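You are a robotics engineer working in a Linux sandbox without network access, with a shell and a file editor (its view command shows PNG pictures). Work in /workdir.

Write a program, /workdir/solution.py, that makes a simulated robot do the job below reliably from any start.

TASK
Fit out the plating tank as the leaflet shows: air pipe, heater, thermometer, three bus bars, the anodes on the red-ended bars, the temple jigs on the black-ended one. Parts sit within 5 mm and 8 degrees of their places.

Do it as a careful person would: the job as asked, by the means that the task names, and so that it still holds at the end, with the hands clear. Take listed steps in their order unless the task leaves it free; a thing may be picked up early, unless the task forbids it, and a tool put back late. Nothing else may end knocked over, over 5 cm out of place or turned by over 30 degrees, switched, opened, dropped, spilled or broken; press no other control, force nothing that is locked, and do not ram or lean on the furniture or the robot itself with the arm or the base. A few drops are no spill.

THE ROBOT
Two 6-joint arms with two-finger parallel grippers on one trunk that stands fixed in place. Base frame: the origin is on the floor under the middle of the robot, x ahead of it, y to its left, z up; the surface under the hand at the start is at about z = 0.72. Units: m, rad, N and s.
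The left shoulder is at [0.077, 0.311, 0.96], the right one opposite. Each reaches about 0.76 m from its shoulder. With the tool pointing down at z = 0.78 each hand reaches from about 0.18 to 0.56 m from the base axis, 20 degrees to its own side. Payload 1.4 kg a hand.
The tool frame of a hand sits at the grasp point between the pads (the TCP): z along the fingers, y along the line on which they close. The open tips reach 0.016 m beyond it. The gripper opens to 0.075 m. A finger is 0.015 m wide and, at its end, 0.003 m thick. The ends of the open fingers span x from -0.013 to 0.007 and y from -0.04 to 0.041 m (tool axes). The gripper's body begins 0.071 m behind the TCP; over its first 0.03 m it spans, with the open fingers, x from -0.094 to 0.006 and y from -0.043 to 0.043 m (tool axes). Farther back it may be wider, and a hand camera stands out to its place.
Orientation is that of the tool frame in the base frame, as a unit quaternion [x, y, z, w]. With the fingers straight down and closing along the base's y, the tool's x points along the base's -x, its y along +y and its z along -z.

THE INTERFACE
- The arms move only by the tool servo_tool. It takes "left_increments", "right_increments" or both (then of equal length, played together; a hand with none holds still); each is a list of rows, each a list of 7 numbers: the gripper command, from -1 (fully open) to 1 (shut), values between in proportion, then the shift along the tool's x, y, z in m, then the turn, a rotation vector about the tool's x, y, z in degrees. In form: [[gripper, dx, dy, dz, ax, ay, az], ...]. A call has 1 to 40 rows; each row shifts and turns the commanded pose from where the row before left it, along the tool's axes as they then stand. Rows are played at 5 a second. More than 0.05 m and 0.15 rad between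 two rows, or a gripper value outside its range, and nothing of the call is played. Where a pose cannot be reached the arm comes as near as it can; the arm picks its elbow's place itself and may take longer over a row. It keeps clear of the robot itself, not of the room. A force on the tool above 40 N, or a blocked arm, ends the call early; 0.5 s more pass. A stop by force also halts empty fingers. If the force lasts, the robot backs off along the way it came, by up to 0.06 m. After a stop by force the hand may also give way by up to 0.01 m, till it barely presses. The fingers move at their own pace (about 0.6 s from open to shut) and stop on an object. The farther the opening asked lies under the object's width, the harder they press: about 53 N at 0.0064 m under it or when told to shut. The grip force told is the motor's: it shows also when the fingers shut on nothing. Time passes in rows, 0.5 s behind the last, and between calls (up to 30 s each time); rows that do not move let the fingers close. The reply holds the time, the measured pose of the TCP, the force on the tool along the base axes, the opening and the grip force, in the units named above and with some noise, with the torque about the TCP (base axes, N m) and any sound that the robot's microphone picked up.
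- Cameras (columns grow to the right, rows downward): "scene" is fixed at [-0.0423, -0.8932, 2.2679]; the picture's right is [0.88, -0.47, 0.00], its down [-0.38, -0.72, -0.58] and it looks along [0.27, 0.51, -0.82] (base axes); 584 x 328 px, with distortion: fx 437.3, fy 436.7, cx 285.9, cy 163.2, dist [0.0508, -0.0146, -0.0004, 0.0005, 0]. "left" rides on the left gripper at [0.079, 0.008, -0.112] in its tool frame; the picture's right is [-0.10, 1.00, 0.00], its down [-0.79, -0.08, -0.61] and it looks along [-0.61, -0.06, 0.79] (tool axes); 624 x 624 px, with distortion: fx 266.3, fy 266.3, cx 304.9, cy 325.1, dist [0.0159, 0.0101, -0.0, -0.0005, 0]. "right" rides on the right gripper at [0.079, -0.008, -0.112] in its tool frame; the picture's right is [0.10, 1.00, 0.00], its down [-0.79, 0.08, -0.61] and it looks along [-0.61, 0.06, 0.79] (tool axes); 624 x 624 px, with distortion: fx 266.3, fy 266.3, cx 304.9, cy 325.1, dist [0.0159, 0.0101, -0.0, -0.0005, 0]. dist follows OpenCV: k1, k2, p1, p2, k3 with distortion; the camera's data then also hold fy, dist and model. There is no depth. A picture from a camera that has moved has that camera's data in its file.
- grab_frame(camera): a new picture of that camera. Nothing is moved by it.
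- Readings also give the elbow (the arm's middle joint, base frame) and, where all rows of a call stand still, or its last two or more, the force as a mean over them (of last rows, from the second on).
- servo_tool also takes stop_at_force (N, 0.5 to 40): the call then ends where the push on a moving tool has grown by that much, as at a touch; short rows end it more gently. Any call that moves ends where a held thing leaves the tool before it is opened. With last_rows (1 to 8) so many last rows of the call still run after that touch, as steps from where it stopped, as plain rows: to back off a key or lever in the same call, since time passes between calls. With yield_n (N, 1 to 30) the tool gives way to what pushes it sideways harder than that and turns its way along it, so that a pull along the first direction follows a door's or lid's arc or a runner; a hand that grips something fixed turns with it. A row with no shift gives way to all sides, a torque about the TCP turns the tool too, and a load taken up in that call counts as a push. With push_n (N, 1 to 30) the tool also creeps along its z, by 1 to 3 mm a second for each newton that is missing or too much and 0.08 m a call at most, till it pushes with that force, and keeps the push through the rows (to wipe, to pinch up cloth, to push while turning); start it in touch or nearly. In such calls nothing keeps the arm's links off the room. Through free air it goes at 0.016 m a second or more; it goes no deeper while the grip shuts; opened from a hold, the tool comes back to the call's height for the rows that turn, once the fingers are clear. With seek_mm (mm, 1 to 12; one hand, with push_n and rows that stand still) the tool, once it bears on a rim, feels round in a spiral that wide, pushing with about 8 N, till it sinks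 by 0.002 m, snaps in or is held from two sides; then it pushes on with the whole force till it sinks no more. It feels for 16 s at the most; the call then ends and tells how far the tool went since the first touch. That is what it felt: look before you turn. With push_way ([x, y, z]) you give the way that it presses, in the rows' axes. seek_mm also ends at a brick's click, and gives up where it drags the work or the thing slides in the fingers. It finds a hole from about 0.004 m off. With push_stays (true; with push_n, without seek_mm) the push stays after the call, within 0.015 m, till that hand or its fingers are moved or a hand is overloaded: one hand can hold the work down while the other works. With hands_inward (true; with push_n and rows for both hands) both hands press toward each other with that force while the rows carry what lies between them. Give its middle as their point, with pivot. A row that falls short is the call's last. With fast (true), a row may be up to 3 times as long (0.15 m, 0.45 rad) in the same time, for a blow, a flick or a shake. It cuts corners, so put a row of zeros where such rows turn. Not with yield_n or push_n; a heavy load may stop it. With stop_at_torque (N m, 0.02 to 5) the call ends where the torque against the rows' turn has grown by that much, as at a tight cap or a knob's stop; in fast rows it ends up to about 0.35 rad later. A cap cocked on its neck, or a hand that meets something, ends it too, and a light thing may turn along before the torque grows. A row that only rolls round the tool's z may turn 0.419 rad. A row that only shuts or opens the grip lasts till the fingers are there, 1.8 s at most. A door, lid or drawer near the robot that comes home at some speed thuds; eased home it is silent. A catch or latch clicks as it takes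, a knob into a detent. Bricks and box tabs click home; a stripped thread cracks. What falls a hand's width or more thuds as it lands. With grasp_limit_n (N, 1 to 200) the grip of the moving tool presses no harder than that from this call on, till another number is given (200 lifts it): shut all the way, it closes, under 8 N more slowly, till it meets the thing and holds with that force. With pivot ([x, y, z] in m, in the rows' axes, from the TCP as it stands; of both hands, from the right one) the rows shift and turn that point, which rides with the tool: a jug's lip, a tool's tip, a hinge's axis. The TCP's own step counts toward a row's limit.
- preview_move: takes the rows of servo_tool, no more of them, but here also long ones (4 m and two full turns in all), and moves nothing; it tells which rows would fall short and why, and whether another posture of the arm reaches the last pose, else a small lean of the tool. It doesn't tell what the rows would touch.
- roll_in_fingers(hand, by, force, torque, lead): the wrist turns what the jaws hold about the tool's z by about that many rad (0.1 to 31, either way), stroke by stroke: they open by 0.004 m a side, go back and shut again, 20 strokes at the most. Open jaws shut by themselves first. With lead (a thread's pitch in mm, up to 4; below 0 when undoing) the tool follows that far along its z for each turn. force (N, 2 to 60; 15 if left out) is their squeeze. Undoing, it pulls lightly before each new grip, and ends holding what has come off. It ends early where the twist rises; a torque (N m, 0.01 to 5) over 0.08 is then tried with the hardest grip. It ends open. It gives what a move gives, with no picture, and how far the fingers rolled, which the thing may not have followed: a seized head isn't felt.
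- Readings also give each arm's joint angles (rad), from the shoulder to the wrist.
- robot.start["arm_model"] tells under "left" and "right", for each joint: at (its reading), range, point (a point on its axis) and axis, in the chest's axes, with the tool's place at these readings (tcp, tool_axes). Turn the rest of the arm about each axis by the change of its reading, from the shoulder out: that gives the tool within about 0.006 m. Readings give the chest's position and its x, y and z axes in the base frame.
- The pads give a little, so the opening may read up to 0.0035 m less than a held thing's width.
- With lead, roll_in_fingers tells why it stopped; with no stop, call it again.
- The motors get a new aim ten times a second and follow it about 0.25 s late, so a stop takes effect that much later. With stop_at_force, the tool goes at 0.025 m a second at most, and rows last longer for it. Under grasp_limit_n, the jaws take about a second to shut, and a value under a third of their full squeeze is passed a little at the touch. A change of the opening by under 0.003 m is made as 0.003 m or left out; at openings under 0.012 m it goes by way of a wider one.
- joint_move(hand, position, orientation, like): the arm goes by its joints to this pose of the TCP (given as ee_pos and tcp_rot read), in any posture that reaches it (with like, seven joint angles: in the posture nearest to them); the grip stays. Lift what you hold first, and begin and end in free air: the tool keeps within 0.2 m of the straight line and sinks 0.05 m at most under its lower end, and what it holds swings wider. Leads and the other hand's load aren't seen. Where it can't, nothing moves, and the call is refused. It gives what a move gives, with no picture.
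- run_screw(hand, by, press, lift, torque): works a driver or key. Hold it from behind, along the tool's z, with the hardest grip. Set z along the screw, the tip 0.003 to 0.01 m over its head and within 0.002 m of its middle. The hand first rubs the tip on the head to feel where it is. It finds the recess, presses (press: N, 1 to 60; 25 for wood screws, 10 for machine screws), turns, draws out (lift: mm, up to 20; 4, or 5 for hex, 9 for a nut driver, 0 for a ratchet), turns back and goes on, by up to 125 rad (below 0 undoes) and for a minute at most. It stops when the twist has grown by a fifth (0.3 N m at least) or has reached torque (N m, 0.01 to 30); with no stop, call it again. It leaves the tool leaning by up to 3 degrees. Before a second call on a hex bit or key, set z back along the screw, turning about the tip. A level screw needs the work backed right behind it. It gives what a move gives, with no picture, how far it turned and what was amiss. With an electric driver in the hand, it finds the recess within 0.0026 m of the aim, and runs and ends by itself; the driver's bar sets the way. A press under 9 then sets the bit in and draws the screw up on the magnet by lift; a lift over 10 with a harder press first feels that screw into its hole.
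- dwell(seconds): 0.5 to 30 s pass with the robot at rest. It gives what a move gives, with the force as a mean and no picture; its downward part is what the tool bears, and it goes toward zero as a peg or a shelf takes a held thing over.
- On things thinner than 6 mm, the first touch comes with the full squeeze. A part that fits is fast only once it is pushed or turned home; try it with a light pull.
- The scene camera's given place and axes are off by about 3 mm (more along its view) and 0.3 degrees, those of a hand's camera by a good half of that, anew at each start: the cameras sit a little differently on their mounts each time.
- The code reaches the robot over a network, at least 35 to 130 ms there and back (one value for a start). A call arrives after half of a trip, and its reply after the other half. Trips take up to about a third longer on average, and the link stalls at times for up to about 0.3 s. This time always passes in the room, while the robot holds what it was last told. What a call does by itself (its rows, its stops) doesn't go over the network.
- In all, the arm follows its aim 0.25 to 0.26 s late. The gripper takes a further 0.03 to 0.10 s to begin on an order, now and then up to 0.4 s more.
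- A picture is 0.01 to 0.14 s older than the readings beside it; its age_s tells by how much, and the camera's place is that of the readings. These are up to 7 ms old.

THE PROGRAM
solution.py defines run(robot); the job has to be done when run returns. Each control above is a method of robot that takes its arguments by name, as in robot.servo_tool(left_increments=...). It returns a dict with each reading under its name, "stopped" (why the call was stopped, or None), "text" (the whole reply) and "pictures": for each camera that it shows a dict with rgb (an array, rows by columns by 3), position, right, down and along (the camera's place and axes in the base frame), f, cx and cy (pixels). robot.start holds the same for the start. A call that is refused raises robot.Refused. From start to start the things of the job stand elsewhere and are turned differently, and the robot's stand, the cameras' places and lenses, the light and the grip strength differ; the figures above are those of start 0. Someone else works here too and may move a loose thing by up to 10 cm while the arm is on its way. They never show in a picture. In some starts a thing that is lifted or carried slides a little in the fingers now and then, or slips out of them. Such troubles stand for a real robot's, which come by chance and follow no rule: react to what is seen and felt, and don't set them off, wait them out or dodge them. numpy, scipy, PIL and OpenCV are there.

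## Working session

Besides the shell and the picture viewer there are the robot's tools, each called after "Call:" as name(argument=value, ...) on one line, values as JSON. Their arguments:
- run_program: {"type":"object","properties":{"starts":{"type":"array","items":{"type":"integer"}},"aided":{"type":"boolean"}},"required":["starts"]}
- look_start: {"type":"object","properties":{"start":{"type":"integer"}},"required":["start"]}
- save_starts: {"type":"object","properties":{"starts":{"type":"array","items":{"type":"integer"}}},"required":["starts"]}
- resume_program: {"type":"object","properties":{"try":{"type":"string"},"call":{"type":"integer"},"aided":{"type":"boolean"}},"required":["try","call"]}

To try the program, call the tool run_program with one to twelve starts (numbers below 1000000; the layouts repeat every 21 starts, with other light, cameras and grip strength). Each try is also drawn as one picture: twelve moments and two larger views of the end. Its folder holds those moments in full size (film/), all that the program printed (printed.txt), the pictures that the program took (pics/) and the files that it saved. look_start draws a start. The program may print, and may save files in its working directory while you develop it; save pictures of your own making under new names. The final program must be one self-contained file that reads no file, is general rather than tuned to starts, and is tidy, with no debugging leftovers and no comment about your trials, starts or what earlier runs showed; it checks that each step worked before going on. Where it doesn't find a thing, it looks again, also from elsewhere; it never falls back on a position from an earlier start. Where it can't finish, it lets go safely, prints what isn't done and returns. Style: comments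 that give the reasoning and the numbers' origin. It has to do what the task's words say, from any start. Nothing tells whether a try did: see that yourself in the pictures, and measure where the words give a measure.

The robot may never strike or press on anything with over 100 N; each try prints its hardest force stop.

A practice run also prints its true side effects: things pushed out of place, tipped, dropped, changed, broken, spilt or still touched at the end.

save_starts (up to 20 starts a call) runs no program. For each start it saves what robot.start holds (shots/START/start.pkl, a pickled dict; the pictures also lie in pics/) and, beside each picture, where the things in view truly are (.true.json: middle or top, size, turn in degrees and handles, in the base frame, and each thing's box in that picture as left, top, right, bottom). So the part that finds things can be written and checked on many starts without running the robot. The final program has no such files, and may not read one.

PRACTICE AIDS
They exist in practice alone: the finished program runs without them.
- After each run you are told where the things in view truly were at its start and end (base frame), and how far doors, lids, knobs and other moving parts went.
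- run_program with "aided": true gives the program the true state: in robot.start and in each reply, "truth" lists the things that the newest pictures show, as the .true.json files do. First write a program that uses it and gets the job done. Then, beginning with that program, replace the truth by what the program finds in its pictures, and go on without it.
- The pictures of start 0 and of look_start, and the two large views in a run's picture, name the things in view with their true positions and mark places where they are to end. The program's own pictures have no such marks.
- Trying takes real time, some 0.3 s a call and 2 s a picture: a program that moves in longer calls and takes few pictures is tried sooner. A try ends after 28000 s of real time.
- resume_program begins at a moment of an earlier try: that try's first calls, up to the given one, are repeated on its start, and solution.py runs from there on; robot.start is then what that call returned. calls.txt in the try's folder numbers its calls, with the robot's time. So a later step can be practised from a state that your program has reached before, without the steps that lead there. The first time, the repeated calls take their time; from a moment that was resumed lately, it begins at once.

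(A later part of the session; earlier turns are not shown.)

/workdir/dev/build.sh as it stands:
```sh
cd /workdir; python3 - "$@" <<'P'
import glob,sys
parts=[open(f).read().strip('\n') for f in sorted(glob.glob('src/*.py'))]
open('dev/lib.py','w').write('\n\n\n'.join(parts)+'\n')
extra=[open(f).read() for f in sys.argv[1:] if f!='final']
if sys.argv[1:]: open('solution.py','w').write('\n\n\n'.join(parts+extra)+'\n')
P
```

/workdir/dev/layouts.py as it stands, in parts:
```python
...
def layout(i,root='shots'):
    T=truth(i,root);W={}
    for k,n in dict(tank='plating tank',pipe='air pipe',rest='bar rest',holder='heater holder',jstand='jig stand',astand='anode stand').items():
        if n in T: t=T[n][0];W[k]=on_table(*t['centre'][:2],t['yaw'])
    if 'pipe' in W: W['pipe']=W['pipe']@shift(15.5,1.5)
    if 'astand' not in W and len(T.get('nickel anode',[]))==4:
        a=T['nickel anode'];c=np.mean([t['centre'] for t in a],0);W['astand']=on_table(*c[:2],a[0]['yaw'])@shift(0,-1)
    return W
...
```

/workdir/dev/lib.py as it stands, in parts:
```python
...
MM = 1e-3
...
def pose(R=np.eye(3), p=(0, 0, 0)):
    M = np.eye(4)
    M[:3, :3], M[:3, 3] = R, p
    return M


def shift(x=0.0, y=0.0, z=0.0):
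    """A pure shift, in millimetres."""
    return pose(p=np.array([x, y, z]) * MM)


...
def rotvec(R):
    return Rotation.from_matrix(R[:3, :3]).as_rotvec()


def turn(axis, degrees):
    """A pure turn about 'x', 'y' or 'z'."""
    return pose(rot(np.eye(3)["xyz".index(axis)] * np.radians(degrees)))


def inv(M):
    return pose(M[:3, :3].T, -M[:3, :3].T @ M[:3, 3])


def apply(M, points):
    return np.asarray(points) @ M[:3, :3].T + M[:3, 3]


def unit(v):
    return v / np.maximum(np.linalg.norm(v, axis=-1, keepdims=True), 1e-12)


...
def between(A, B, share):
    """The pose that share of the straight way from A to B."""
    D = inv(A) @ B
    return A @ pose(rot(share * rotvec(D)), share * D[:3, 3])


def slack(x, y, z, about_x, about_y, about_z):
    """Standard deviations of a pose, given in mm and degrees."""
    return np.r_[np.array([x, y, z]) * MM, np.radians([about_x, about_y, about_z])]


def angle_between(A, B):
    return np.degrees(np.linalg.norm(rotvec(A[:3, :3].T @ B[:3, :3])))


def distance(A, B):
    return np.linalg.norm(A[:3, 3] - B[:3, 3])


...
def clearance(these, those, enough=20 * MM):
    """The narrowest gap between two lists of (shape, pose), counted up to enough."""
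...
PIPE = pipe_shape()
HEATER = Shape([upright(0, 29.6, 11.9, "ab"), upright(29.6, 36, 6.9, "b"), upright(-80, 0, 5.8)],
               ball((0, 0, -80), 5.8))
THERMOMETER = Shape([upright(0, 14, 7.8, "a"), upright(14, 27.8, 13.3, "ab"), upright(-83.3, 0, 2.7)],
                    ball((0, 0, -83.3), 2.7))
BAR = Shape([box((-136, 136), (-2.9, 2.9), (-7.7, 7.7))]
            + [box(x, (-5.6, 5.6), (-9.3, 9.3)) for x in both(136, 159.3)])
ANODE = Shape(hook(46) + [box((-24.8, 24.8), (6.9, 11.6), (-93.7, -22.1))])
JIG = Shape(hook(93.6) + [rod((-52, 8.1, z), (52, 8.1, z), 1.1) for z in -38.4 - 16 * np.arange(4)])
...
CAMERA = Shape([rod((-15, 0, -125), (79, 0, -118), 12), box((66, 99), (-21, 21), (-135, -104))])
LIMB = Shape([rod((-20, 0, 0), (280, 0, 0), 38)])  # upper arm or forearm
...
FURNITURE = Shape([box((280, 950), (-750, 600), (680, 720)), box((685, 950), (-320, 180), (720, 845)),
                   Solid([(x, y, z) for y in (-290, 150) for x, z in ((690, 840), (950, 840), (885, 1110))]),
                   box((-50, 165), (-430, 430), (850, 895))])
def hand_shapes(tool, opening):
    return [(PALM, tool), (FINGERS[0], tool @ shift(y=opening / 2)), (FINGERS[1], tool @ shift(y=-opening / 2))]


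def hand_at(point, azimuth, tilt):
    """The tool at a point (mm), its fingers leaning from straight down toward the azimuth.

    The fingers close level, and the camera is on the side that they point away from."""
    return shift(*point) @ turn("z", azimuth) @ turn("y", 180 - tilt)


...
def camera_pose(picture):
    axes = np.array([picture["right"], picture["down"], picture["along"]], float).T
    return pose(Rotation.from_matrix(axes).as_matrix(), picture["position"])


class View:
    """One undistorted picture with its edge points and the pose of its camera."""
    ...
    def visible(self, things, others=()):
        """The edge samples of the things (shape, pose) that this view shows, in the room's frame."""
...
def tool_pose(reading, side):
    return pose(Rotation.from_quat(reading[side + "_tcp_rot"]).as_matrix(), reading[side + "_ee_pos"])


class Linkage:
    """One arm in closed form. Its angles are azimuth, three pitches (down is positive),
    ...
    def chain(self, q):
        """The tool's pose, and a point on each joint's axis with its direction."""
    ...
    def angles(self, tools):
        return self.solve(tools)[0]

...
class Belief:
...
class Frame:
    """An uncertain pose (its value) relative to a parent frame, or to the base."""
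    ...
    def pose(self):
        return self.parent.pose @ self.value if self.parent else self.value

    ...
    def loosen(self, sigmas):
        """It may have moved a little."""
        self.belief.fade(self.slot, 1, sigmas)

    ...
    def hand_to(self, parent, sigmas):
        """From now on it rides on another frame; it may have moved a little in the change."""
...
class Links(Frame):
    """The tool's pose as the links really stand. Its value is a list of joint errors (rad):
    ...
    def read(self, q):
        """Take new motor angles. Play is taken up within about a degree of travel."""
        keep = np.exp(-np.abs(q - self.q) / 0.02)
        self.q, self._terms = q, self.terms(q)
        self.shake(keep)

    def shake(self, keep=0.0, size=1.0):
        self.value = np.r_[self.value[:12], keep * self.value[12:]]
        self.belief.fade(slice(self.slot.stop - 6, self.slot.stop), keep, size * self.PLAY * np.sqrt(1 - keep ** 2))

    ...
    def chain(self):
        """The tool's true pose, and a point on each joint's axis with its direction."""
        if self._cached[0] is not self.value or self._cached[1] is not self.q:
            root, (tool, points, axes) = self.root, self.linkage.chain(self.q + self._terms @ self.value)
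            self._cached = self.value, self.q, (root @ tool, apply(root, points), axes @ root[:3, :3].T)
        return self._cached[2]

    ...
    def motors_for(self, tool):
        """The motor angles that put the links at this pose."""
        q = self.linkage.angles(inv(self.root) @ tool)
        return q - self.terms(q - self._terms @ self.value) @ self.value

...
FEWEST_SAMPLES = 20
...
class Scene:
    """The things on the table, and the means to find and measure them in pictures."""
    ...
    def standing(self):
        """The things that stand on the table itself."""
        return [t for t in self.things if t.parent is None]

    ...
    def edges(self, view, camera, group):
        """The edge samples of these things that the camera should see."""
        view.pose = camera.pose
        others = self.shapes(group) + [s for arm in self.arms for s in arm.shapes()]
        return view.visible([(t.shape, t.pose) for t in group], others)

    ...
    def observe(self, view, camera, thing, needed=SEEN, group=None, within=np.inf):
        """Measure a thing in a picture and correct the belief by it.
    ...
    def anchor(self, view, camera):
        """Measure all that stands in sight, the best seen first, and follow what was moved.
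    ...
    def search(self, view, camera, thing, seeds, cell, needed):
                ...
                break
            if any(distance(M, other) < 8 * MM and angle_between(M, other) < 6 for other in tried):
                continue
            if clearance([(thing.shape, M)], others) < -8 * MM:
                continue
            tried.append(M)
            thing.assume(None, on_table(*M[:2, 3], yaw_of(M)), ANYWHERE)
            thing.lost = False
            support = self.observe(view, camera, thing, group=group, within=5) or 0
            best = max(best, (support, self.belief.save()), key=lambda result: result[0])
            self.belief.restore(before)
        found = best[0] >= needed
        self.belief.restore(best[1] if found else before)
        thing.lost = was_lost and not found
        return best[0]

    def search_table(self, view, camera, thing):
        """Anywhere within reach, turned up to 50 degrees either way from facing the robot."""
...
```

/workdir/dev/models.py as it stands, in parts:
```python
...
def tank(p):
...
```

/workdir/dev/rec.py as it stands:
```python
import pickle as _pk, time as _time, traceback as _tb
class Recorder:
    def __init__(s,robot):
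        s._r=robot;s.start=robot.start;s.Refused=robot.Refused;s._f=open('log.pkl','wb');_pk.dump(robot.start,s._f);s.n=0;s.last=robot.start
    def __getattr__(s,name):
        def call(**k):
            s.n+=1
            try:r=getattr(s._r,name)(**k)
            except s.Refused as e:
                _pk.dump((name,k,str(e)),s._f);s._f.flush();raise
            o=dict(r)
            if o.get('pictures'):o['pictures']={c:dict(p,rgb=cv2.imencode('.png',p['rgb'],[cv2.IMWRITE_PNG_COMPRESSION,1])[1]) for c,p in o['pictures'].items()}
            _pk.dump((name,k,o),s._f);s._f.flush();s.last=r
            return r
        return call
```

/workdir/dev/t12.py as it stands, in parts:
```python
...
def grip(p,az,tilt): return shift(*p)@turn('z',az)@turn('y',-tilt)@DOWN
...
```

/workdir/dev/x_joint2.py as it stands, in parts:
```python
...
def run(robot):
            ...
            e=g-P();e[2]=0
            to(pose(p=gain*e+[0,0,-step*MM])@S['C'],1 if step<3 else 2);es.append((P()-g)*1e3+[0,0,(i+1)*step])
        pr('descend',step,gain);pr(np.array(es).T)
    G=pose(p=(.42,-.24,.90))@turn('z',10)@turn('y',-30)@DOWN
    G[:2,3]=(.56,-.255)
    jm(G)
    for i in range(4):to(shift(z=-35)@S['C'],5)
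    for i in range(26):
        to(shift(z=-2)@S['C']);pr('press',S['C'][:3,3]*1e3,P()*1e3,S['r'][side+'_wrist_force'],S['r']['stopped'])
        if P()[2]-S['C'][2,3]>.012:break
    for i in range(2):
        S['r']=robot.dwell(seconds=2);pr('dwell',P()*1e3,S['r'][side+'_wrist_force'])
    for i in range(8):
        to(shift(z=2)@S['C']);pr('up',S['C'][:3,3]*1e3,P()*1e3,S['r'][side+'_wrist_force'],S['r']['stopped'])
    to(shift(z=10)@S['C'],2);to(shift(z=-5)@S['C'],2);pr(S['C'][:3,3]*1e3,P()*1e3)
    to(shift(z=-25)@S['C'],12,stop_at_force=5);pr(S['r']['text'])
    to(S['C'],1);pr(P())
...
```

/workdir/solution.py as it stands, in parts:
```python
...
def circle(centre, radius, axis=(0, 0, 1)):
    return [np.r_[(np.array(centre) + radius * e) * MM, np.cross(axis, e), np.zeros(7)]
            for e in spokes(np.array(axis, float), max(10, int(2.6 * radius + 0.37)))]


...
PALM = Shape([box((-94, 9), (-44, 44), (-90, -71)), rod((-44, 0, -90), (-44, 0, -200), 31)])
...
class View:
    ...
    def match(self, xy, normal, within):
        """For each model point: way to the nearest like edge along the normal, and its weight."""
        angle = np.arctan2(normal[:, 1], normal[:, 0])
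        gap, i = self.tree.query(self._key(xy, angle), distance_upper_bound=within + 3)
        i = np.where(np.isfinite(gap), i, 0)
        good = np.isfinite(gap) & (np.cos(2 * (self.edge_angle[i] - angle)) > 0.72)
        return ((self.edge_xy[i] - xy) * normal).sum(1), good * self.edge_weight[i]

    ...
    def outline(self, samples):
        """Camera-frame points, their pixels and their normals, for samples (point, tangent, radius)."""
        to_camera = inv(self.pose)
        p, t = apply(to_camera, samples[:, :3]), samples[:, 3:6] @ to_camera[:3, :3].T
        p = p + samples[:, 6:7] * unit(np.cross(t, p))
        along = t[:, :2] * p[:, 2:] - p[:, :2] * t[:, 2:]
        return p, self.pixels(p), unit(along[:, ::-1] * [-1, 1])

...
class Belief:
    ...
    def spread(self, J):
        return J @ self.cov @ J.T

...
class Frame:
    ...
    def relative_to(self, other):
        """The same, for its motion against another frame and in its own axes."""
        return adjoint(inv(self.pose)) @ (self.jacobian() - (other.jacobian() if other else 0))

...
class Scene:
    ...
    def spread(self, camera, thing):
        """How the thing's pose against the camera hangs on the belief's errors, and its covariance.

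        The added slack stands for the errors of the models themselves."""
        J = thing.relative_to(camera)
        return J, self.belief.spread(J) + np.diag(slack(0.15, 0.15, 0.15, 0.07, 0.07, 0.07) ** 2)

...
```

```bash
cd /workdir && python3 - <<'E'
p='src/60_scene.py';s=open(p).read()
s=s.replace('''            support = self.observe(view, camera, thing, group=group, within=5) or 0
            best =''','''            support = self.observe(view, camera, thing, group=group, within=5) or 0
            # A few edges that peep out from behind something else prove little.
            alone = len(view.visible([(t.shape, t.pose) for t in group]))
            support *= min(1, len(self.edges(view, camera, group)) / max(0.6 * alone, 4 * FEWEST_SAMPLES))
            best =''')
open(p,'w').write(s)
E
cat > src/55_arm.py <<'E'
# ------------------------------------------------------------------- the arms

class Trouble(Exception):
    """A step did not go as planned."""


def subdivide(poses, step):
    """The poses after the first, with more between them at most step mm or step / 4 degrees apart."""
    result = []
    for A, B in zip(poses, poses[1:]):
        count = int(max(distance(A, B) / MM, 4 * angle_between(A, B)) / step) + 1
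        result += [between(A, B, k / count) for k in range(1, count + 1)]
    return result


class Arm:
    """Moves one hand to true poses, as far as the belief knows the arm's errors.

    Three poses are kept in the motors' terms: where they read, where they are meant to
    read (the aim), and the command, which is the aim plus a trim against friction."""

    def __init__(self, robot, belief, side):
        self.robot, self.side = robot, side
        self.linkage = Linkage(robot.start, side)
        self.links = Links(belief, self.linkage)
        self.hand = Frame(belief, self.links, np.eye(4), slack(0.5, 0.5, 0.5, 0.2, 0.2, 0.2))
        self.read = self.aim = self.command = self.linkage.tool(self.linkage.at_start)
        self.mount = inv(self.read) @ camera_pose(robot.start["pictures"][side])
        self.camera = Frame(belief, self.hand, self.mount, slack(1.2, 1.2, 2, 0.2, 0.2, 0.2))
        self.grip, self.opening = -1.0, robot.start[side + "_grip_width"] / MM
        self.in_step = False  # whether self.command is exactly the robot's own commanded pose
        self.held = None

    def shapes(self):
        """Hand and arm as they stand now."""
        _, points, axes = self.links.chain()
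        limbs = [(LIMB, pose(np.c_[way, axes[1], np.cross(way, axes[1])], a))
                 for a, way in zip(points[1:3], unit(np.diff(points[1:4], axis=0)))]
        return hand_shapes(self.hand.pose, self.opening) + limbs

    def note(self, reply):
        self.read, self.opening = tool_pose(reply, self.side), reply[self.side + "_grip_width"] / MM
        self.links.read(self.linkage.angles(self.read))

    def picture(self):
        self.wait()
        # A picture's pose has more digits than a reading, so it serves as the reading.
        view = View(self.robot.grab_frame(camera=self.side)["pictures"][self.side])
        self.read = view.pose @ inv(self.mount)
        self.links.read(self.linkage.angles(self.read))
        return view

    def reading_for(self, tool):
        """What the motors read when the hand truly has this pose."""
        return self.linkage.tool(self.links.motors_for(tool @ inv(self.hand.value)))

    def jump(self, reading):
        """Go by the joints. Afterwards the commanded pose is known exactly."""
        self.note(self.robot.joint_move(hand=self.side, position=reading[:3, 3].tolist(),
                                        orientation=Rotation.from_matrix(reading[:3, :3]).as_quat().tolist(),
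                                        like=self.linkage.readings(self.linkage.angles(reading)).tolist()))
        self.aim, self.command, self.in_step = reading, reading, True

    def wait(self, seconds=0.5):
        self.note(self.robot.dwell(seconds=seconds))

    def play(self, commands, pace=25, **options):
        """Command these poses in turn, at pace mm a row. False if the robot stopped short."""
        way = [self.command] + subdivide([self.command] + commands, pace)
        for first in range(0, len(way) - 1, 40):
            stretch = way[first:first + 41]
            steps = [inv(A) @ B for A, B in zip(stretch, stretch[1:])]
            rows = [[self.grip, *D[:3, 3].tolist(), *np.degrees(rotvec(D)).tolist()] for D in steps]
            reply = self.robot.servo_tool(**{self.side + "_increments": rows}, **options)
            self.note(reply)
            if reply["stopped"]:
                # The robot leaves its command on the way, as far along as the tool got.
                self.command = min(stretch[:1] + subdivide(stretch, 1), key=lambda M: distance(M, self.read))
                self.aim, self.in_step = self.read, False
                return False
            self.command = stretch[-1]
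        return True

    def go(self, tools, **options):
        """Straight from pose to pose, through free air."""
        readings = [self.reading_for(tool) for tool in tools]
        self.aim = readings[-1]
        return self.play(readings, **options)

    def step_to(self, tool):
        """One short step that also takes back some of the last miss.

        Friction leaves the arm some millimetres off its command. Adding the whole miss
        to the trim makes it hunt; a good half of it converges."""
        trim = inv(self.aim) @ self.command @ between(np.eye(4), inv(self.read) @ self.aim, 0.6)
        trim = between(np.eye(4), trim, min(1, 7 * MM / max(distance(trim, np.eye(4)), MM)))
        self.aim = self.reading_for(tool)
        return self.play([self.aim @ trim], pace=8)

    def miss(self, points):
        """How far, in mm, the worst of these points of the hand is from its aim."""
        return np.linalg.norm(apply(self.aim, points) - apply(self.read, points), axis=1).max() / MM

    def settle(self, tool, points, within, tries=8):
        """Bring these points of the hand to within so many mm of where they are at that pose."""
        for _ in range(tries):
            if np.linalg.norm(apply(inv(self.hand.pose) @ tool, points) - points, axis=1).max() < within * MM:
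                return True
            if not self.step_to(tool):
                break
        return False

    def creep(self, tools, step):
        """Follow these poses in short steps. False if something holds the hand back."""
        for tool in subdivide([self.hand.pose] + tools, step):
            if not self.step_to(tool):
                return False
            if distance(self.aim, self.read) > 5 * MM:  # more than friction explains: try once more
                if not self.step_to(tool) or distance(self.aim, self.read) > 4.5 * MM:
                    return False
        return True

    def relax(self):
        """Stop pressing."""
        self.aim = self.read
        self.play([self.read])

    def open_to(self, width):
        """Set the fingers; 0 shuts them with full force."""
        self.grip = float(np.clip(1 - width / 37.5, -1, 1))
        self.play([self.command] * 2)
E
cat > src/70_planner.py <<'E'
# ------------------------------------------------------------------- planning

class Kind:
    """How one kind of part is handled. Lengths in mm, in the part's own frame.

    The pads close on width at point. way_out and way_in lead from its seat up into free
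    air. At entry, which is a point of way_in, the tight part of the fit begins; tips are
    the points of the part that have to be right there."""

    def __init__(self, point, width, azimuths, way_out, way_in, entry, tips, leans=(0,)):
        self.point, self.width, self.opening = point, width, width + 16
        self.way_out, self.way_in, self.entry, self.leans = way_out, way_in, entry, leans
        self.tips = np.array(tips) * MM
        self.tilts = np.array([tilt for _ in azimuths for tilt in range(10, 58, 3)])
        self.grips = np.array([hand_at(point, azimuth, tilt) for azimuth in azimuths for tilt in range(10, 58, 3)])


def straight(*heights):
    return [(0, 0, z) for z in heights]


ALL_ROUND = range(0, 360, 10)
# A hook comes down 3.5 mm behind its bar, so that the plate clears it, and draws in
# between 24 and 15 mm, where the plate is below the bar and the lip still above it.
ANODE_WAY = [(0, 0, 15), (0, 3.5, 24), (0, 3.5, 106)]
JIG_WAY = [(0, 0, 15), (0, 2, 24), (0, 2, 116)]
KINDS = {
    PIPE: Kind((-108, -24, 130), 15.8, ALL_ROUND, straight(25), straight(14, 60, 125), 0,
               [(-80, -24, 0), (80, 24, 0)]),
    HEATER: Kind((0, 0, 21), 23.8, ALL_ROUND, straight(94), straight(90, 100), 0, [(0, 0, -85), (0, 0, 0)]),
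    THERMOMETER: Kind((0, 0, 21), 26.6, ALL_ROUND, straight(94), straight(90, 100), 0, [(0, 0, -85), (0, 0, 0)]),
    # The far bar lies beyond the reach of an upright hand. Leaning, it still finds its
    # notches by their chamfers, and it rights itself when let go.
    BAR: Kind((0, 0, 6), 5.8, (0, 180), straight(20, 45), straight(12, 45), 0,
              [(-129, 0, -8), (129, 0, -8)], range(0, 28, 3)),
    ANODE: Kind((0, 0, 20), 17.8, (90,), ANODE_WAY, ANODE_WAY, 0, [(0, 0, 0), (0, 5, -40)]),
    JIG: Kind((0, 0, 20), 17.8, (90,), JIG_WAY, JIG_WAY, 0, [(0, 0, 0), (0, 5, -40)]),
}


class Plan:
    """Which arm takes a part by which grip, and how far it leans when set down."""

    def __init__(self, cost, arm, grip, lean):
        self.cost, self.arm, self.grip, self.lean = cost, arm, grip, lean


def poses_out(source, kind):
    return [source @ shift(*offset) for offset in [(0, 0, 0)] + kind.way_out]


def poses_in(seat, kind, lean):
    """From the seat upward. A leaning bar turns about its lower edge, and stays a little higher."""
    leaning = shift(0, 0, 0.14 * lean - 5) @ turn("x", lean) @ shift(0, 0, 5)
    return [seat @ shift(*offset) @ leaning for offset in [(0, 0, 0)] + kind.way_in]


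def raised(M, height):
    return shift(z=height) @ M


class Planner:
    ROOM = 12 * MM  # kept to the ends of the arm's range, for corrections

    def __init__(self, scene):
        self.scene = scene

    def obstacles(self, without):
        return self.scene.shapes(without) + [(FURNITURE, np.eye(4))]

    def transfer(self, part, source, seat, arms):
        """The best plan to move the part, or None."""
        kind, options = KINDS[part.shape], []
        for arm, lean in itertools.product(arms, kind.leans):
            poses = np.array(poses_out(source, kind) + poses_in(seat, kind, lean))
            tools = poses[:, None] @ kind.grips
            margin = arm.links.margin(tools).min(0)
            wrist_yaw = np.degrees(np.abs(arm.linkage.angles(tools)[..., 4])).max(0)
            # Prefer a hand that is near upright, straight on its arm and well inside its range.
            cost = np.abs(kind.tilts - 25) / 10 + wrist_yaw / 30 + lean / 5 + (0.03 - margin).clip(0) / (6 * MM)
            options += [(Plan(cost[i], arm, kind.grips[i], lean), tools[:, i]) for i in np.flatnonzero(margin > self.ROOM)]
        obstacles, best = self.obstacles([part]), None
        for plan, tools in sorted(options, key=lambda option: option[0].cost)[:150]:
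            if best and plan.cost > best.cost:
                break
            ends = tools[0], tools[len(kind.way_out) + 1]
            gap = min(clearance(hand_shapes(tool, kind.opening) + [(CAMERA, tool)], obstacles, 8 * MM) for tool in ends)
            plan.cost, plan.gap = plan.cost + (8 * MM - gap) / (2 * MM), gap
            if gap > 0 and (not best or plan.cost < best.cost):
                best = plan
        return best

    def route(self, arm, goal):
        """Tool poses from where the hand is to the goal: up by the shoulder, across by the joints, down."""
        start, root = arm.hand.pose, arm.links.root
        obstacles = self.obstacles([arm.held])
        obstacles += [s for other in self.scene.arms if other is not arm
                      for s in other.shapes() + [(CAMERA, other.hand.pose)]]

        def gap(tool):
            load = [(arm.held.shape, tool @ arm.held.value)] if arm.held else []
            return clearance(hand_shapes(tool, arm.opening) + [(CAMERA, tool)] + load, obstacles, 25 * MM)

        def lifted(tool, height):
            q = arm.linkage.angles(inv(root) @ tool)
            angle = max(0, height - tool[2, 3]) / np.linalg.norm(tool[:2, 3] - root[:2, 3] - arm.linkage.base[:2])
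            return q + angle * np.array([0, -1, 0, 0.5, 0, 0])

        best, ends = (-np.inf, None), [(tool, gap(tool)) for tool in (start, goal)]
        for height in (0, 0.94, 0.97, 1.0, 1.03, 1.06, 1.1):
            corners = [lifted(start, 0), lifted(start, height), lifted(goal, height), lifted(goal, 0)]
            way = [root @ arm.linkage.tool(a + (b - a) * share) for a, b in zip(corners, corners[1:])
                   for share in np.linspace(0, 1, int(np.abs(b - a).max() / 0.04) + 2)[1:] if (a != b).any()]
            if not way or arm.links.margin(np.array(way)).min() < 0:
                continue
            # The gap may be as narrow as it is at either end, and must widen from there.
            spare = min(gap(tool) - min(20 * MM, *(g + 0.15 * distance(tool, end) - MM for end, g in ends))
                        for tool in way)
            best = max(best, (spare, way), key=lambda option: option[0])
            if spare >= 0:
                break
        if best[0] < -12 * MM:
            raise Trouble("no free way for the %s hand" % arm.side)
        return best[1]
E
cat > src/80_job.py <<'E'
# -------------------------------------------------------------------- the job

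PARKED = {"left": hand_at((300, 420, 1030), 0, 0), "right": hand_at((300, -420, 1030), 0, 0)}
LOOKOUTS = {"left": [hand_at((370, 220, 1050), 0, 12), hand_at((430, 100, 1030), -25, 25),
                     hand_at((370, 330, 1050), -15, 12)],
            "right": [hand_at((370, -250, 1050), 0, 12), hand_at((430, -130, 1020), 25, 25),
                      hand_at((370, -380, 1050), 10, 12)]}
HOVER = 0.93  # a hand this high clears everything on the table by 30 mm


class Job:
    def __init__(self, robot):
        self.belief = Belief()
        self.arms = self.left, self.right = [Arm(robot, self.belief, side) for side in ("left", "right")]
        self.scene = Scene(self.belief, self.arms)
        self.planner = Planner(self.scene)

    # -- looking

    def look(self, arm, *parts):
        """Take a picture and measure the fixtures, then these parts. Returns the parts' supports."""
        self.view = arm.picture()
        self.scene.anchor(self.view, arm.camera)
        return [self.scene.observe(self.view, arm.camera, part) or 0 for part in parts]

    def survey(self):
        """Find everything, from as many lookouts as it takes, but from two with each hand."""
        scene = self.scene
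        near = {self.left: [scene.tank, scene.anode_stand, scene.holder],
                self.right: [scene.tank, scene.rest, scene.jig_stand, scene.pipe]}
        for turn_number in range(3):
            for arm in self.arms:
                missing = [t for t in scene.standing() if t.lost]
                if turn_number == 2 and not missing:
                    return
                self.travel(arm, LOOKOUTS[arm.side][turn_number])
                self.look(arm)
                for thing in near[arm] if turn_number == 0 else missing:
                    if thing.lost:
                        scene.search_table(self.view, arm.camera, thing)

    # -- moving

    def travel(self, arm, goal):
        """Through free air, with the other hand out of the way."""
        other = self.left if arm is self.right else self.right
        if goal is not PARKED[arm.side] and distance(other.hand.pose, PARKED[other.side]) > 40 * MM:
            self.travel(other, PARKED[other.side])
        if not arm.in_step:
            arm.jump(arm.read)
        if not arm.go(self.planner.route(arm, goal), pace=30):
            raise Trouble("the %s arm was stopped on its way" % arm.side)

    def pick(self, part, plan):
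        arm, kind = plan.arm, KINDS[part.shape]
        arm.grip = 1 - kind.opening / 37.5
        grasp = part.pose @ plan.grip
        self.travel(arm, raised(grasp, max(45, (HOVER - grasp[2, 3]) / MM)))
        self.look(arm, part)
        arm.go([raised(part.pose @ plan.grip, 32)])
        self.look(arm, part)
        pads = np.zeros((1, 3))
        arm.settle(raised(part.pose @ plan.grip, 30), pads, 1.5)
        if not arm.creep([part.pose @ plan.grip], 10):
            raise Trouble("something is in the fingers' way")
        self.look(arm, part)
        arm.settle(part.pose @ plan.grip, pads, 1)
        arm.open_to(0)
        if not kind.width - 4 < arm.opening < kind.width + 1.5:
            raise Trouble("the fingers closed to %.1f mm" % arm.opening)
        source, support = part.pose, part.parent
        part.hand_to(arm.hand, slack(1, 1, 0.5, 1.5, 1.5, 1.5))
        arm.held = part
        if support:
            support.loosen(slack(0.7, 0.7, 0, 0, 0, 0.4))
        self.look(arm, part)
        if not arm.creep([M @ inv(part.value) for M in poses_out(source, kind)[1:]], 12):
            raise Trouble("it does not come free")
        arm.links.shake(size=2)

    def put(self, part, seat, plan):
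        arm, kind = plan.arm, KINDS[part.shape]

        def way():
            return [M @ inv(part.value) for M in poses_in(seat(), kind, plan.lean)]

        def tips():
            return apply(part.value, kind.tips)

        self.travel(arm, raised(way()[-1], 8))
        part.loosen(slack(1, 1, 1, 1, 1, 1))
        self.look(arm, part)
        arm.settle(way()[-1], tips(), 1.5)
        self.look(arm, part)
        arm.settle(way()[-1], tips(), 1)
        if not arm.creep(way()[-2:0:-1], 12):
            raise Trouble("it is held up on its way in")
        self.look(arm, part)
        arm.settle(way()[1], tips(), 0.7)
        arm.creep([way()[0]], 5 if kind.way_in[0][2] < 30 else 10)
        arm.step_to(raised(way()[0], -1))
        self.look(arm, part)
        arm.relax()
        arm.open_to(kind.opening)
        arm.held = None
        part.hand_to(self.scene.tank, slack(1, 1, 1.5, 3 + plan.lean / 2, 1, 1))
        arm.links.shake(size=2)
        arm.creep([raised(arm.hand.pose, 36)], 12)
        self.look(arm, part)
        arm.go([raised(arm.hand.pose, max(10, (HOVER - arm.hand.pose[2, 3]) / MM))])

    def move(self, part, seat, arms=None):
        plan = self.planner.transfer(part, part.pose, seat(), arms or self.arms)
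        if not plan:
            raise Trouble("no hand reaches")
        self.pick(part, plan)
        self.put(part, seat, plan)

    def fit_out(self):
        scene = self.scene

        def in_tank(*place):
            return lambda: scene.tank.pose @ shift(*place)

        def on_bar(bar, u):
            def seat():
                v = (inv(scene.tank.pose) @ bar.pose @ shift(u))[1, 3] / MM
                return scene.tank.pose @ shift(u, v, 125.7)
            return seat

        self.survey()
        self.move(scene.pipe, in_tank(0, 0, 7.8))
        self.move(scene.heater, in_tank(-111, 26, 118))
        self.move(scene.thermometer, in_tank(111, 26, 118))
        far, near, black = scene.bars
        for bar, v in ((far, 48), (black, 0), (near, -48)):
            self.move(bar, in_tank(0, v, 117.7))
        for anode, (bar, u) in zip(scene.anodes, ((far, 50), (far, -50), (near, 50), (near, -50))):
            if not self.planner.transfer(anode, anode.pose, on_bar(bar, u)(), self.arms):
                self.move(anode, on_bar(near, -50))
            self.move(anode, on_bar(bar, u))
        for jig, u in zip(scene.jigs, (60, -60)):
            self.move(jig, on_bar(black, u))
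E
bash dev/build.sh; cat > dev/t22.py <<'E'
# plans on all layouts, ideal world
import sys,time;sys.path.insert(0,'dev')
from lib import *;from layouts import *
class R:pass
def desc(p):
    if not p:return '  --none--   '
    z=p.grip[:3,2];return '%s%3d/%2d/%2d g%d'%(p.arm.side[0],np.degrees(np.arctan2(z[1],z[0]))%360+.5,np.degrees(np.arccos(-z[2]))+.5,p.lean,p.gap/MM)
for i in map(int,sys.argv[1:]):
    r=R();r.start=start(i);J=Job(r);S=J.scene;W=layout(i);t0=time.time()
    for t,k in {S.tank:'tank',S.rest:'rest',S.anode_stand:'astand',S.jig_stand:'jstand',S.holder:'holder',S.pipe:'pipe'}.items():
        if k in W:t.value=W[k];t.lost=False
    out=[]
    def mv(part,*pl,try_=False):
        if not part.located:out.append('?');return True
        seat=S.tank.pose@shift(*pl);p=J.planner.transfer(part,part.pose,seat,J.arms)
        if p or not try_:
            out.append(desc(p));part.parent,part.value=S.tank,shift(*pl)@turn('x',-3.7*(part.shape is ANODE))
        return p
    mv(S.pipe,0,0,7.8);mv(S.heater,-111,26,118);mv(S.thermometer,111,26,118)
    for b,v in zip(S.bars,(48,-48,0)):mv(b,0,v,117.7)
    out.append('\n   ')
    for a,(v,u) in zip(S.anodes,((48,50),(48,-50),(-48,50),(-48,-50))):
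        if not mv(a,u,v,125.7,try_=True):mv(a,-50,-48,125.7);out[-1]+='>';mv(a,u,v,125.7)
    for j,u in zip(S.jigs,(60,-60)):mv(j,u,0,125.7)
    print(i,'|'.join(out),'%.1fs'%(time.time()-t0))
E
(OMP_NUM_THREADS=1 python3 dev/t22.py 0 1 2 3 4 5 6 7 8 9 10 > v/o1.txt & OMP_NUM_THREADS=1 python3 dev/t22.py 11 12 13 14 15 16 17 18 19 20 > v/o2.txt; wait); cat v/o1.txt v/o2.txt
```

```text
0 l 40/49/ 0 g8|l 60/37/ 0 g3|r120/52/ 0 g5|r180/31/18 g4|r180/25/ 0 g4|r180/31/ 6 g4|
   |l 90/37/ 0 g3>|r 90/43/ 0 g4|l 90/55/ 0 g6|l 90/55/ 0 g6|l 90/37/ 0 g3|r 90/37/ 0 g3|r 90/55/ 0 g6 1.1s
1 r100/40/ 0 g3|l 50/37/ 0 g3|r110/37/ 0 g3|r180/22/24 g3|r180/25/ 3 g4|r180/28/12 g4|
   |l 90/52/ 0 g6>|r 90/43/ 0 g4|l 90/52/ 0 g6>|r 90/55/ 0 g6|l 90/52/ 0 g6>|r 90/37/ 0 g3|l 90/52/ 0 g6|?|? 1.3s
2 l 40/52/ 0 g8|l 60/46/ 0 g3|r100/43/ 0 g4|r180/22/24 g3|r180/25/ 3 g4|r180/28/12 g4|
   |l 90/55/ 0 g6>|r 90/46/ 0 g4|l 90/55/ 0 g6>|r 90/55/ 0 g6|l 90/55/ 0 g6>|r 90/37/ 0 g3|l 90/55/ 0 g6|r 90/37/ 0 g3|r 90/43/ 0 g4 1.3s
3 r110/46/ 0 g4|l 70/43/ 0 g4|r130/52/ 0 g6|l  0/40/27 g0|r180/25/ 0 g4|r180/34/ 3 g4|
   |l 90/37/ 0 g3>|r 90/43/ 0 g4|l 90/55/ 0 g6|l 90/55/ 0 g6|l 90/55/ 0 g6|r 90/31/ 0 g2|r 90/55/ 0 g6 1.6s
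4 l 40/52/ 0 g8|l 70/46/ 0 g4|r120/52/ 0 g5|r180/31/21 g4|r180/28/ 0 g4|r180/31/ 9 g4|
   |l 90/43/ 0 g3>|r 90/55/ 0 g6|l 90/43/ 0 g3>|r 90/55/ 0 g6|l 90/55/ 0 g6|l 90/43/ 0 g3|r 90/37/ 0 g3|r 90/55/ 0 g6 1.1s
5 r110/46/ 0 g4|l 80/46/ 0 g4|r140/40/ 0 g4|r180/31/15 g4|r180/25/ 0 g4|r180/34/ 3 g4|
   |l 90/46/ 0 g4>|r 90/40/ 0 g3|l 90/46/ 0 g4>|r 90/55/ 0 g6|l 90/46/ 0 g4>|r 90/40/ 0 g3|l 90/46/ 0 g4|r 90/31/ 0 g2|r 90/55/ 0 g6 1.3s
6 l 30/49/ 0 g8|l 70/43/ 0 g4|r130/43/ 0 g4|r180/28/24 g4|r180/25/ 3 g4|r180/31/12 g4|
   |l 90/46/ 0 g4>|r 90/46/ 0 g4|l 90/46/ 0 g4>|r 90/55/ 0 g6|l 90/46/ 0 g4>|r 90/43/ 0 g4|l 90/46/ 0 g4|r 90/37/ 0 g3|r 90/55/ 0 g6 1.2s
7 r110/49/ 0 g4|l 80/52/ 0 g4|r130/43/ 0 g4|r180/31/27 g4|r180/28/ 6 g4|r180/25/18 g3|
   |l 90/55/ 0 g6>|r 90/55/ 0 g6|l 90/55/ 0 g6>|r 90/55/ 0 g6|l 90/55/ 0 g6>|r 90/46/ 0 g4|l 90/55/ 0 g6|r 90/40/ 0 g3|r 90/55/ 0 g6 1.0s
8 l 40/49/ 0 g8|l 70/46/ 0 g4|r130/40/ 0 g4|r180/34/15 g4|r180/25/ 0 g4|r180/34/ 3 g4|
   |l 90/43/ 0 g3>|r 90/43/ 0 g4|l 90/43/ 0 g3>|r 90/55/ 0 g6|l 90/55/ 0 g6|l 90/43/ 0 g3|r 90/31/ 0 g2|r 90/55/ 0 g6 1.3s
9 r 90/46/ 0 g4|l 60/40/ 0 g3|r110/46/ 0 g4|r180/28/27 g4|r180/25/ 6 g4|r180/22/18 g3|
   |l 90/49/ 0 g5>|r 90/55/ 0 g6|l 90/49/ 0 g5>|r 90/55/ 0 g6|l 90/49/ 0 g5>|r 90/40/ 0 g3|l 90/49/ 0 g5|r 90/40/ 0 g3|r 90/55/ 0 g6 1.5s
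10 r110/46/ 0 g4|l 70/49/ 0 g4|r130/40/ 0 g4|r180/31/18 g4|r180/25/ 0 g4|r180/28/ 9 g4|
   |l 90/55/ 0 g6>|r 90/43/ 0 g4|l 90/55/ 0 g6>|r 90/55/ 0 g6|l 90/55/ 0 g6>|r 90/43/ 0 g4|l 90/55/ 0 g6|r 90/37/ 0 g3|r 90/55/ 0 g6 1.4s
11 l 50/52/ 0 g7|l 70/43/ 0 g4|r130/40/ 0 g4|r180/25/24 g3|r180/25/ 3 g4|r180/28/12 g4|
   |l 90/55/ 0 g6>|r 90/46/ 0 g4|l 90/55/ 0 g6>|r 90/55/ 0 g6|l 90/55/ 0 g6>|r 90/40/ 0 g3|l 90/55/ 0 g6|r 90/37/ 0 g3|r 90/55/ 0 g6 1.1s
12 r120/43/ 0 g4|l 70/43/ 0 g4|r130/43/ 0 g4|r180/22/21 g0|r180/25/ 0 g4|r180/28/ 9 g4|
   |l 90/46/ 0 g4>|r 90/43/ 0 g4|l 90/46/ 0 g4>|r 90/55/ 0 g6|l 90/46/ 0 g4>|r 90/40/ 0 g3|l 90/46/ 0 g4|r 90/37/ 0 g3|r 90/55/ 0 g6 1.6s
13 l 30/55/ 0 g8|l 70/43/ 0 g4|r130/40/ 0 g4|r180/31/15 g4|r180/25/ 0 g4|r180/31/ 3 g4|
   |l 90/40/ 0 g3>|r 90/40/ 0 g3|l 90/55/ 0 g6|l 90/55/ 0 g6|l 90/40/ 0 g3|?|? 1.2s
14 l 40/55/ 0 g8|l 60/43/ 0 g3|r110/46/ 0 g4|r180/31/15 g4|r180/25/ 0 g4|r180/25/ 6 g3|
   |l 90/55/ 0 g6>|r 90/37/ 0 g3|l 90/55/ 0 g6>|r 90/55/ 0 g6|l 90/55/ 0 g6>|r 90/37/ 0 g3|l 90/55/ 0 g6|r 90/28/ 0 g3|r 90/40/ 0 g3 1.4s
15 l 30/55/ 0 g8|l 80/46/ 0 g4|r130/43/ 0 g4|r180/31/15 g4|r180/25/ 0 g4|r180/31/ 3 g4|
   |l 90/43/ 0 g3>|r 90/43/ 0 g4|l 90/43/ 0 g3>|r 90/55/ 0 g6|l 90/55/ 0 g6|l 90/43/ 0 g3|r 90/31/ 0 g2|r 90/55/ 0 g6 1.3s
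16 l 40/55/ 0 g8|l 60/40/ 0 g3|r110/40/ 0 g3|r180/31/15 g4|r180/25/ 0 g4|r180/25/ 6 g3|
   |l 90/46/ 0 g4>|r 90/37/ 0 g3|l 90/46/ 0 g4>|r 90/55/ 0 g6|l 90/46/ 0 g4>|r 90/37/ 0 g3|l 90/46/ 0 g4|r 90/28/ 0 g3|r 90/40/ 0 g3 1.6s
17 r120/43/ 0 g4|l 70/43/ 0 g4|r130/43/ 0 g4|r180/31/21 g4|r180/28/ 0 g4|r180/25/12 g3|
   |l 90/46/ 0 g4>|r 90/43/ 0 g4|l 90/46/ 0 g4>|r 90/55/ 0 g6|l 90/46/ 0 g4>|r 90/40/ 0 g3|l 90/46/ 0 g4|r 90/37/ 0 g3|r 90/55/ 0 g6 1.5s
18 l 40/46/ 0 g8|l 60/46/ 0 g3|r110/46/ 0 g4|r180/25/24 g3|r180/25/ 3 g4|r180/31/12 g4|
   |l 90/55/ 0 g6>|r 90/46/ 0 g4|l 90/55/ 0 g6>|r 90/55/ 0 g6|l 90/55/ 0 g6>|r 90/40/ 0 g3|l 90/55/ 0 g6|r 90/37/ 0 g3|r 90/55/ 0 g6 1.2s
19 l 50/46/ 0 g6|l 90/55/ 0 g5|r130/49/ 0 g5|r180/25/27 g3|r180/25/ 6 g4|r180/31/15 g4|
   |l 90/55/ 0 g6>|r 90/55/ 0 g6|l 90/55/ 0 g6>|r 90/55/ 0 g6|l 90/55/ 0 g6>|r 90/46/ 0 g4|l 90/55/ 0 g6|r 90/40/ 0 g3|r 90/55/ 0 g6 0.9s
20 l 40/49/ 0 g8|l 60/43/ 0 g3|r110/40/ 0 g3|r180/31/27 g4|r180/28/ 6 g4|r180/25/18 g3|
   |l 90/55/ 0 g6>|r 90/55/ 0 g6|l 90/55/ 0 g6>|r 90/55/ 0 g6|l 90/55/ 0 g6>|r 90/43/ 0 g4|l 90/55/ 0 g6|r 90/40/ 0 g3|r 90/55/ 0 g6 1.1s
```

```bash
cd /workdir && python3 - <<'E'
p='src/70_planner.py';s=open(p).read()
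s=s.replace("Kind((0, 0, 20), 17.8","Kind((0, 0, 21.5), 17.8")
s=s.replace('''            gap = min(clearance(hand_shapes(tool, kind.opening) + [(CAMERA, tool)], obstacles, 8 * MM) for tool in ends)
            plan.cost, plan.gap = plan.cost + (8 * MM - gap) / (2 * MM), gap
''','''            # The fingertips may come within 4 mm of things; the rest of the hand keeps 12 mm.
            gap = min(min(3 * clearance(hand_shapes(tool, kind.opening)[1:], obstacles, 4 * MM),
                          clearance([(PALM, tool), (CAMERA, tool)], obstacles, 12 * MM)) for tool in ends)
            plan.cost, plan.gap = plan.cost + (12 * MM - gap) / (3 * MM), gap
''')
open(p,'w').write(s)
E
cat > dev/x_trace.py <<'E'
import os as _os
_T=open('trace.txt','w')
def _log(*a):print(*a,file=_T,flush=True)
def _f(v,k=1):return '['+' '.join('%.*f'%(k,x) for x in v)+']'
def _d(D):return _f(D[:3,3]/MM)+_f(np.degrees(rotvec(D)))
def _draw(view,groups,s=1):
    im=cv2.resize((255*(view.rgb[...,::-1]/255)**.7).astype(np.uint8),None,fx=s,fy=s,interpolation=cv2.INTER_CUBIC)
    for smp in groups:
        if not len(smp):continue
        _,xy,n=view.outline(smp);gap,w=view.match(xy,n,1.5)
        for p,g,k in zip(xy,gap,w):
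            cv2.circle(im,tuple(np.round(((p+.5)*s-.5)*16).astype(int)),10,(0,255,0) if k>0 and abs(g)<1 else (0,0,255),-1,cv2.LINE_AA,4)
    return np.ascontiguousarray(im[::-1,::-1])
class _S:seat=None;part=None;job=None;sup={}
def _wrap(cls,name,after=None,before=None):
    f=getattr(cls,name)
    def g(s,*a,**k):
        if before:before(s,*a,**k)
        r=f(s,*a,**k)
        if after:after(s,r,*a,**k)
        return r
    setattr(cls,name,g)
def _n():return _S.job.left.robot.n
def _play(s,r,commands,**k):
    L=s.robot.last
    _log('    %d %s play%d at'%(_n(),s.side[0],len(commands)),_f(s.read[:3,3]/MM,0),'miss',_f((s.read[:3,3]-s.aim[:3,3])/MM),_f(np.degrees(rotvec(s.read@inv(s.aim)))),
         'trim',_f((s.command[:3,3]-s.aim[:3,3])/MM),'F',_f(L[s.side+'_wrist_force'],0),'w %.1f'%s.opening,L['stopped'] or '',L.get('sound','') or '')
_wrap(Arm,'play',_play)
def _anchor(s,r,*a):_S.sup=r
_wrap(Scene,'anchor',_anchor)
def _look(s,r,arm,*parts,**k):
    _os.makedirs('look',exist_ok=True)
    cv2.imwrite('look/%04d.jpg'%_n(),_draw(s.view,[s.scene.edges(s.view,arm.camera,[t]) for t in s.scene.things if t.located]))
    _log('  %d LOOK %s'%(_n(),arm.side[0]),' '.join('%s %.2f'%(t.name[:5],v) for t,v in _S.sup.items()),'|',r and np.round(r,2))
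    for p in parts[:1]:
        txt='      %s'%p.name
        if _S.seat:txt+=' seat'+_d(inv(_S.seat())@p.pose)+' sd'+_f(np.sqrt(np.diag(s.belief.spread(p.relative_to(s.scene.tank))))[:3]/MM)
        if getattr(_S,'plan',None):txt+=' grip'+_d(inv(p.pose)@arm.hand.pose@inv(_S.plan.grip))
        T=[t for t in arm.robot.last.get('truth',[]) if p.name in t['name']]
        if T:
            c=apply(p.pose,p.shape.centre);t=min(T,key=lambda t:np.linalg.norm(c-t['centre']))
            txt+=' true'+_f((t['centre']-c)/MM)+' tilt %s'%t['tilt']
        _log(txt)
_wrap(Job,'look',_look)
def _pick(s,part,plan):
    _S.plan=plan;_S.seat=None;z=plan.grip[:3,2]
    _log('%d PICK %s %s az %.0f tilt %.0f lean %d'%(_n(),part.name,plan.arm.side,np.degrees(np.arctan2(z[1],z[0])),np.degrees(np.arccos(-z[2])),plan.lean))
_wrap(Job,'pick',before=_pick)
def _put(s,part,seat,plan):_S.seat=seat;_log('%d PUT %s'%(_n(),part.name))
_wrap(Job,'put',before=_put)
def _init(s,r,*a):_S.job=s
_wrap(Job,'__init__',_init)
E
cat > dev/x_run.py <<'E'
def run(robot):
    try:Job(Recorder(robot)).fit_out()
    except Exception:
        _log(_tb.format_exc());print(_tb.format_exc()[-400:])
E
bash dev/build.sh dev/rec.py dev/x_trace.py dev/x_run.py; python3 -c "import ast;ast.parse(open('solution.py').read())"
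```

```text
(no output)
```

Call:
run_program(starts=[0,5], aided=true)

```text
start 0: the program ran to its end; ended at 13 s after 6 calls; force stops 0; side effects: none; picture: runs/011_start0/film.png
truly, at the start (base frame, m): plating tank middle [0.54, -0.045, 0.779], turned -92.0 degrees; air pipe middle [0.418, -0.337, 0.797], turned -85.0 degrees; rod heater middle [0.391, 0.276, 0.799], turned -73.0 degrees; stem thermometer middle [0.406, 0.228, 0.795], turned -73.0 degrees; red-ended bus bar middle [0.362, -0.046, 0.74], turned -88.0 degrees; black-ended bus bar middle [0.332, -0.047, 0.74], turned -88.0 degrees; red-ended bus bar middle [0.392, -0.045, 0.74], turned -88.0 degrees; nickel anode middle [0.501, 0.244, 0.805], turned -89.0 degrees; nickel anode middle [0.502, 0.17, 0.805], turned -89.0 degrees; nickel anode middle [0.571, 0.245, 0.805], turned -89.0 degrees; nickel anode middle [0.572, 0.171, 0.805], turned -89.0 degrees; temple jig middle [0.54, -0.376, 0.805], turned -62.0 degrees; temple jig middle [0.602, -0.343, 0.805], turned -62.0 degrees; bar rest middle [0.362, -0.046, 0.729], turned -88.0 degrees; heater holder middle [0.399, 0.252, 0.772], turned -73.0 degrees; jig stand middle [0.571, -0.359, 0.78], turned -62.0 degrees
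truly, at the end (base frame, m): plating tank middle [0.54, -0.045, 0.779], turned -92.0 degrees; air pipe middle [0.418, -0.337, 0.797], turned -85.0 degrees; rod heater middle [0.391, 0.276, 0.799], turned -73.0 degrees; stem thermometer middle [0.406, 0.228, 0.795], turned -73.0 degrees; red-ended bus bar middle [0.362, -0.046, 0.74], turned -88.0 degrees; black-ended bus bar middle [0.332, -0.047, 0.74], turned -88.0 degrees; red-ended bus bar middle [0.392, -0.045, 0.74], turned -88.0 degrees; nickel anode middle [0.501, 0.244, 0.805], turned -89.0 degrees; nickel anode middle [0.502, 0.17, 0.805], turned -89.0 degrees; nickel anode middle [0.571, 0.245, 0.805], turned -89.0 degrees; nickel anode middle [0.572, 0.171, 0.805], turned -89.0 degrees; temple jig middle [0.54, -0.376, 0.805], turned -62.0 degrees; temple jig middle [0.602, -0.343, 0.805], turned -62.0 degrees; heater holder middle [0.399, 0.252, 0.772], turned -73.0 degrees; anode stand middle [0.536, 0.208, 0.78], turned -89.0 degrees; jig stand middle [0.571, -0.359, 0.78], turned -62.0 degrees
, in travel
    self.travel(other, PARKED[other.side])
    ~~~~~~~~~~~^^^^^^^^^^^^^^^^^^^^^^^^^^^
  File "solution.py", line 1296, in travel
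    if not arm.go(self.planner.route(arm, goal), pace=30):
                  ~~~~~~~~~~~~~~~~~~^^^^^^^^^^^
  File "solution.py", line 1242, in route
    raise Trouble("no free way for the %s hand" % arm.side)
<run_path>.Trouble: no free way for the left hand

start 5: the program ran to its end; ended at 493 s after 408 calls; force stops 0; side effects: pt bar front is still touched; picture: runs/011_start5/film.png
truly, at the start (base frame, m): plating tank middle [0.551, -0.099, 0.779], turned -95.0 degrees; air pipe middle [0.375, -0.407, 0.797], turned -93.0 degrees; rod heater middle [0.406, 0.205, 0.799], turned -120.0 degrees; stem thermometer middle [0.381, 0.161, 0.795], turned -120.0 degrees; red-ended bus bar middle [0.36, -0.088, 0.74], turned -91.0 degrees; black-ended bus bar middle [0.33, -0.088, 0.74], turned -91.0 degrees; red-ended bus bar middle [0.39, -0.088, 0.74], turned -91.0 degrees; nickel anode middle [0.55, 0.236, 0.805], turned -118.0 degrees; nickel anode middle [0.516, 0.171, 0.805], turned -118.0 degrees; nickel anode middle [0.613, 0.204, 0.805], turned -118.0 degrees; nickel anode middle [0.578, 0.138, 0.805], turned -118.0 degrees; temple jig middle [0.504, -0.365, 0.805], turned -86.0 degrees; temple jig middle [0.574, -0.36, 0.805], turned -86.0 degrees; bar rest middle [0.36, -0.088, 0.729], turned -91.0 degrees; heater holder middle [0.393, 0.183, 0.772], turned -120.0 degrees; jig stand middle [0.539, -0.363, 0.78], turned -86.0 degrees
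truly, at the end (base frame, m): plating tank middle [0.551, -0.099, 0.779], turned -95.0 degrees; air pipe middle [0.551, -0.084, 0.805], turned -95.0 degrees; rod heater middle [0.588, 0.01, 0.813], turned -95.0 degrees; stem thermometer middle [0.523, -0.092, 0.741], turned -141.0 degrees; red-ended bus bar middle [0.5, -0.095, 0.842], turned -97.0 degrees; black-ended bus bar middle [0.551, -0.098, 0.838], turned -95.0 degrees; red-ended bus bar middle [0.599, -0.102, 0.838], turned -95.0 degrees; nickel anode middle [0.55, 0.236, 0.805], turned -118.0 degrees; nickel anode middle [0.516, 0.171, 0.805], turned -118.0 degrees; nickel anode middle [0.613, 0.204, 0.805], turned -118.0 degrees; nickel anode middle [0.578, 0.138, 0.805], turned -118.0 degrees; temple jig middle [0.504, -0.365, 0.805], turned -86.0 degrees; temple jig middle [0.574, -0.36, 0.805], turned -86.0 degrees; bar rest middle [0.36, -0.088, 0.729], turned -91.0 degrees; plating tank leaflet middle [0.794, -0.083, 0.973], turned -91.0 degrees; jig stand middle [0.539, -0.363, 0.78], turned -86.0 degrees
line 1382, in fit_out
    self.move(bar, in_tank(0, v, 117.7))
    ~~~~~~~~~^^^^^^^^^^^^^^^^^^^^^^^^^^^
  File "solution.py", line 1362, in move
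    self.put(part, seat, plan)
    ~~~~~~~~^^^^^^^^^^^^^^^^^^
  File "solution.py", line 1427, in g
    r=f(s,*a,**k)
  File "solution.py", line 1342, in put
    raise Trouble("it is held up on its way in")
<run_path>.Trouble: it is held up on its way in
```

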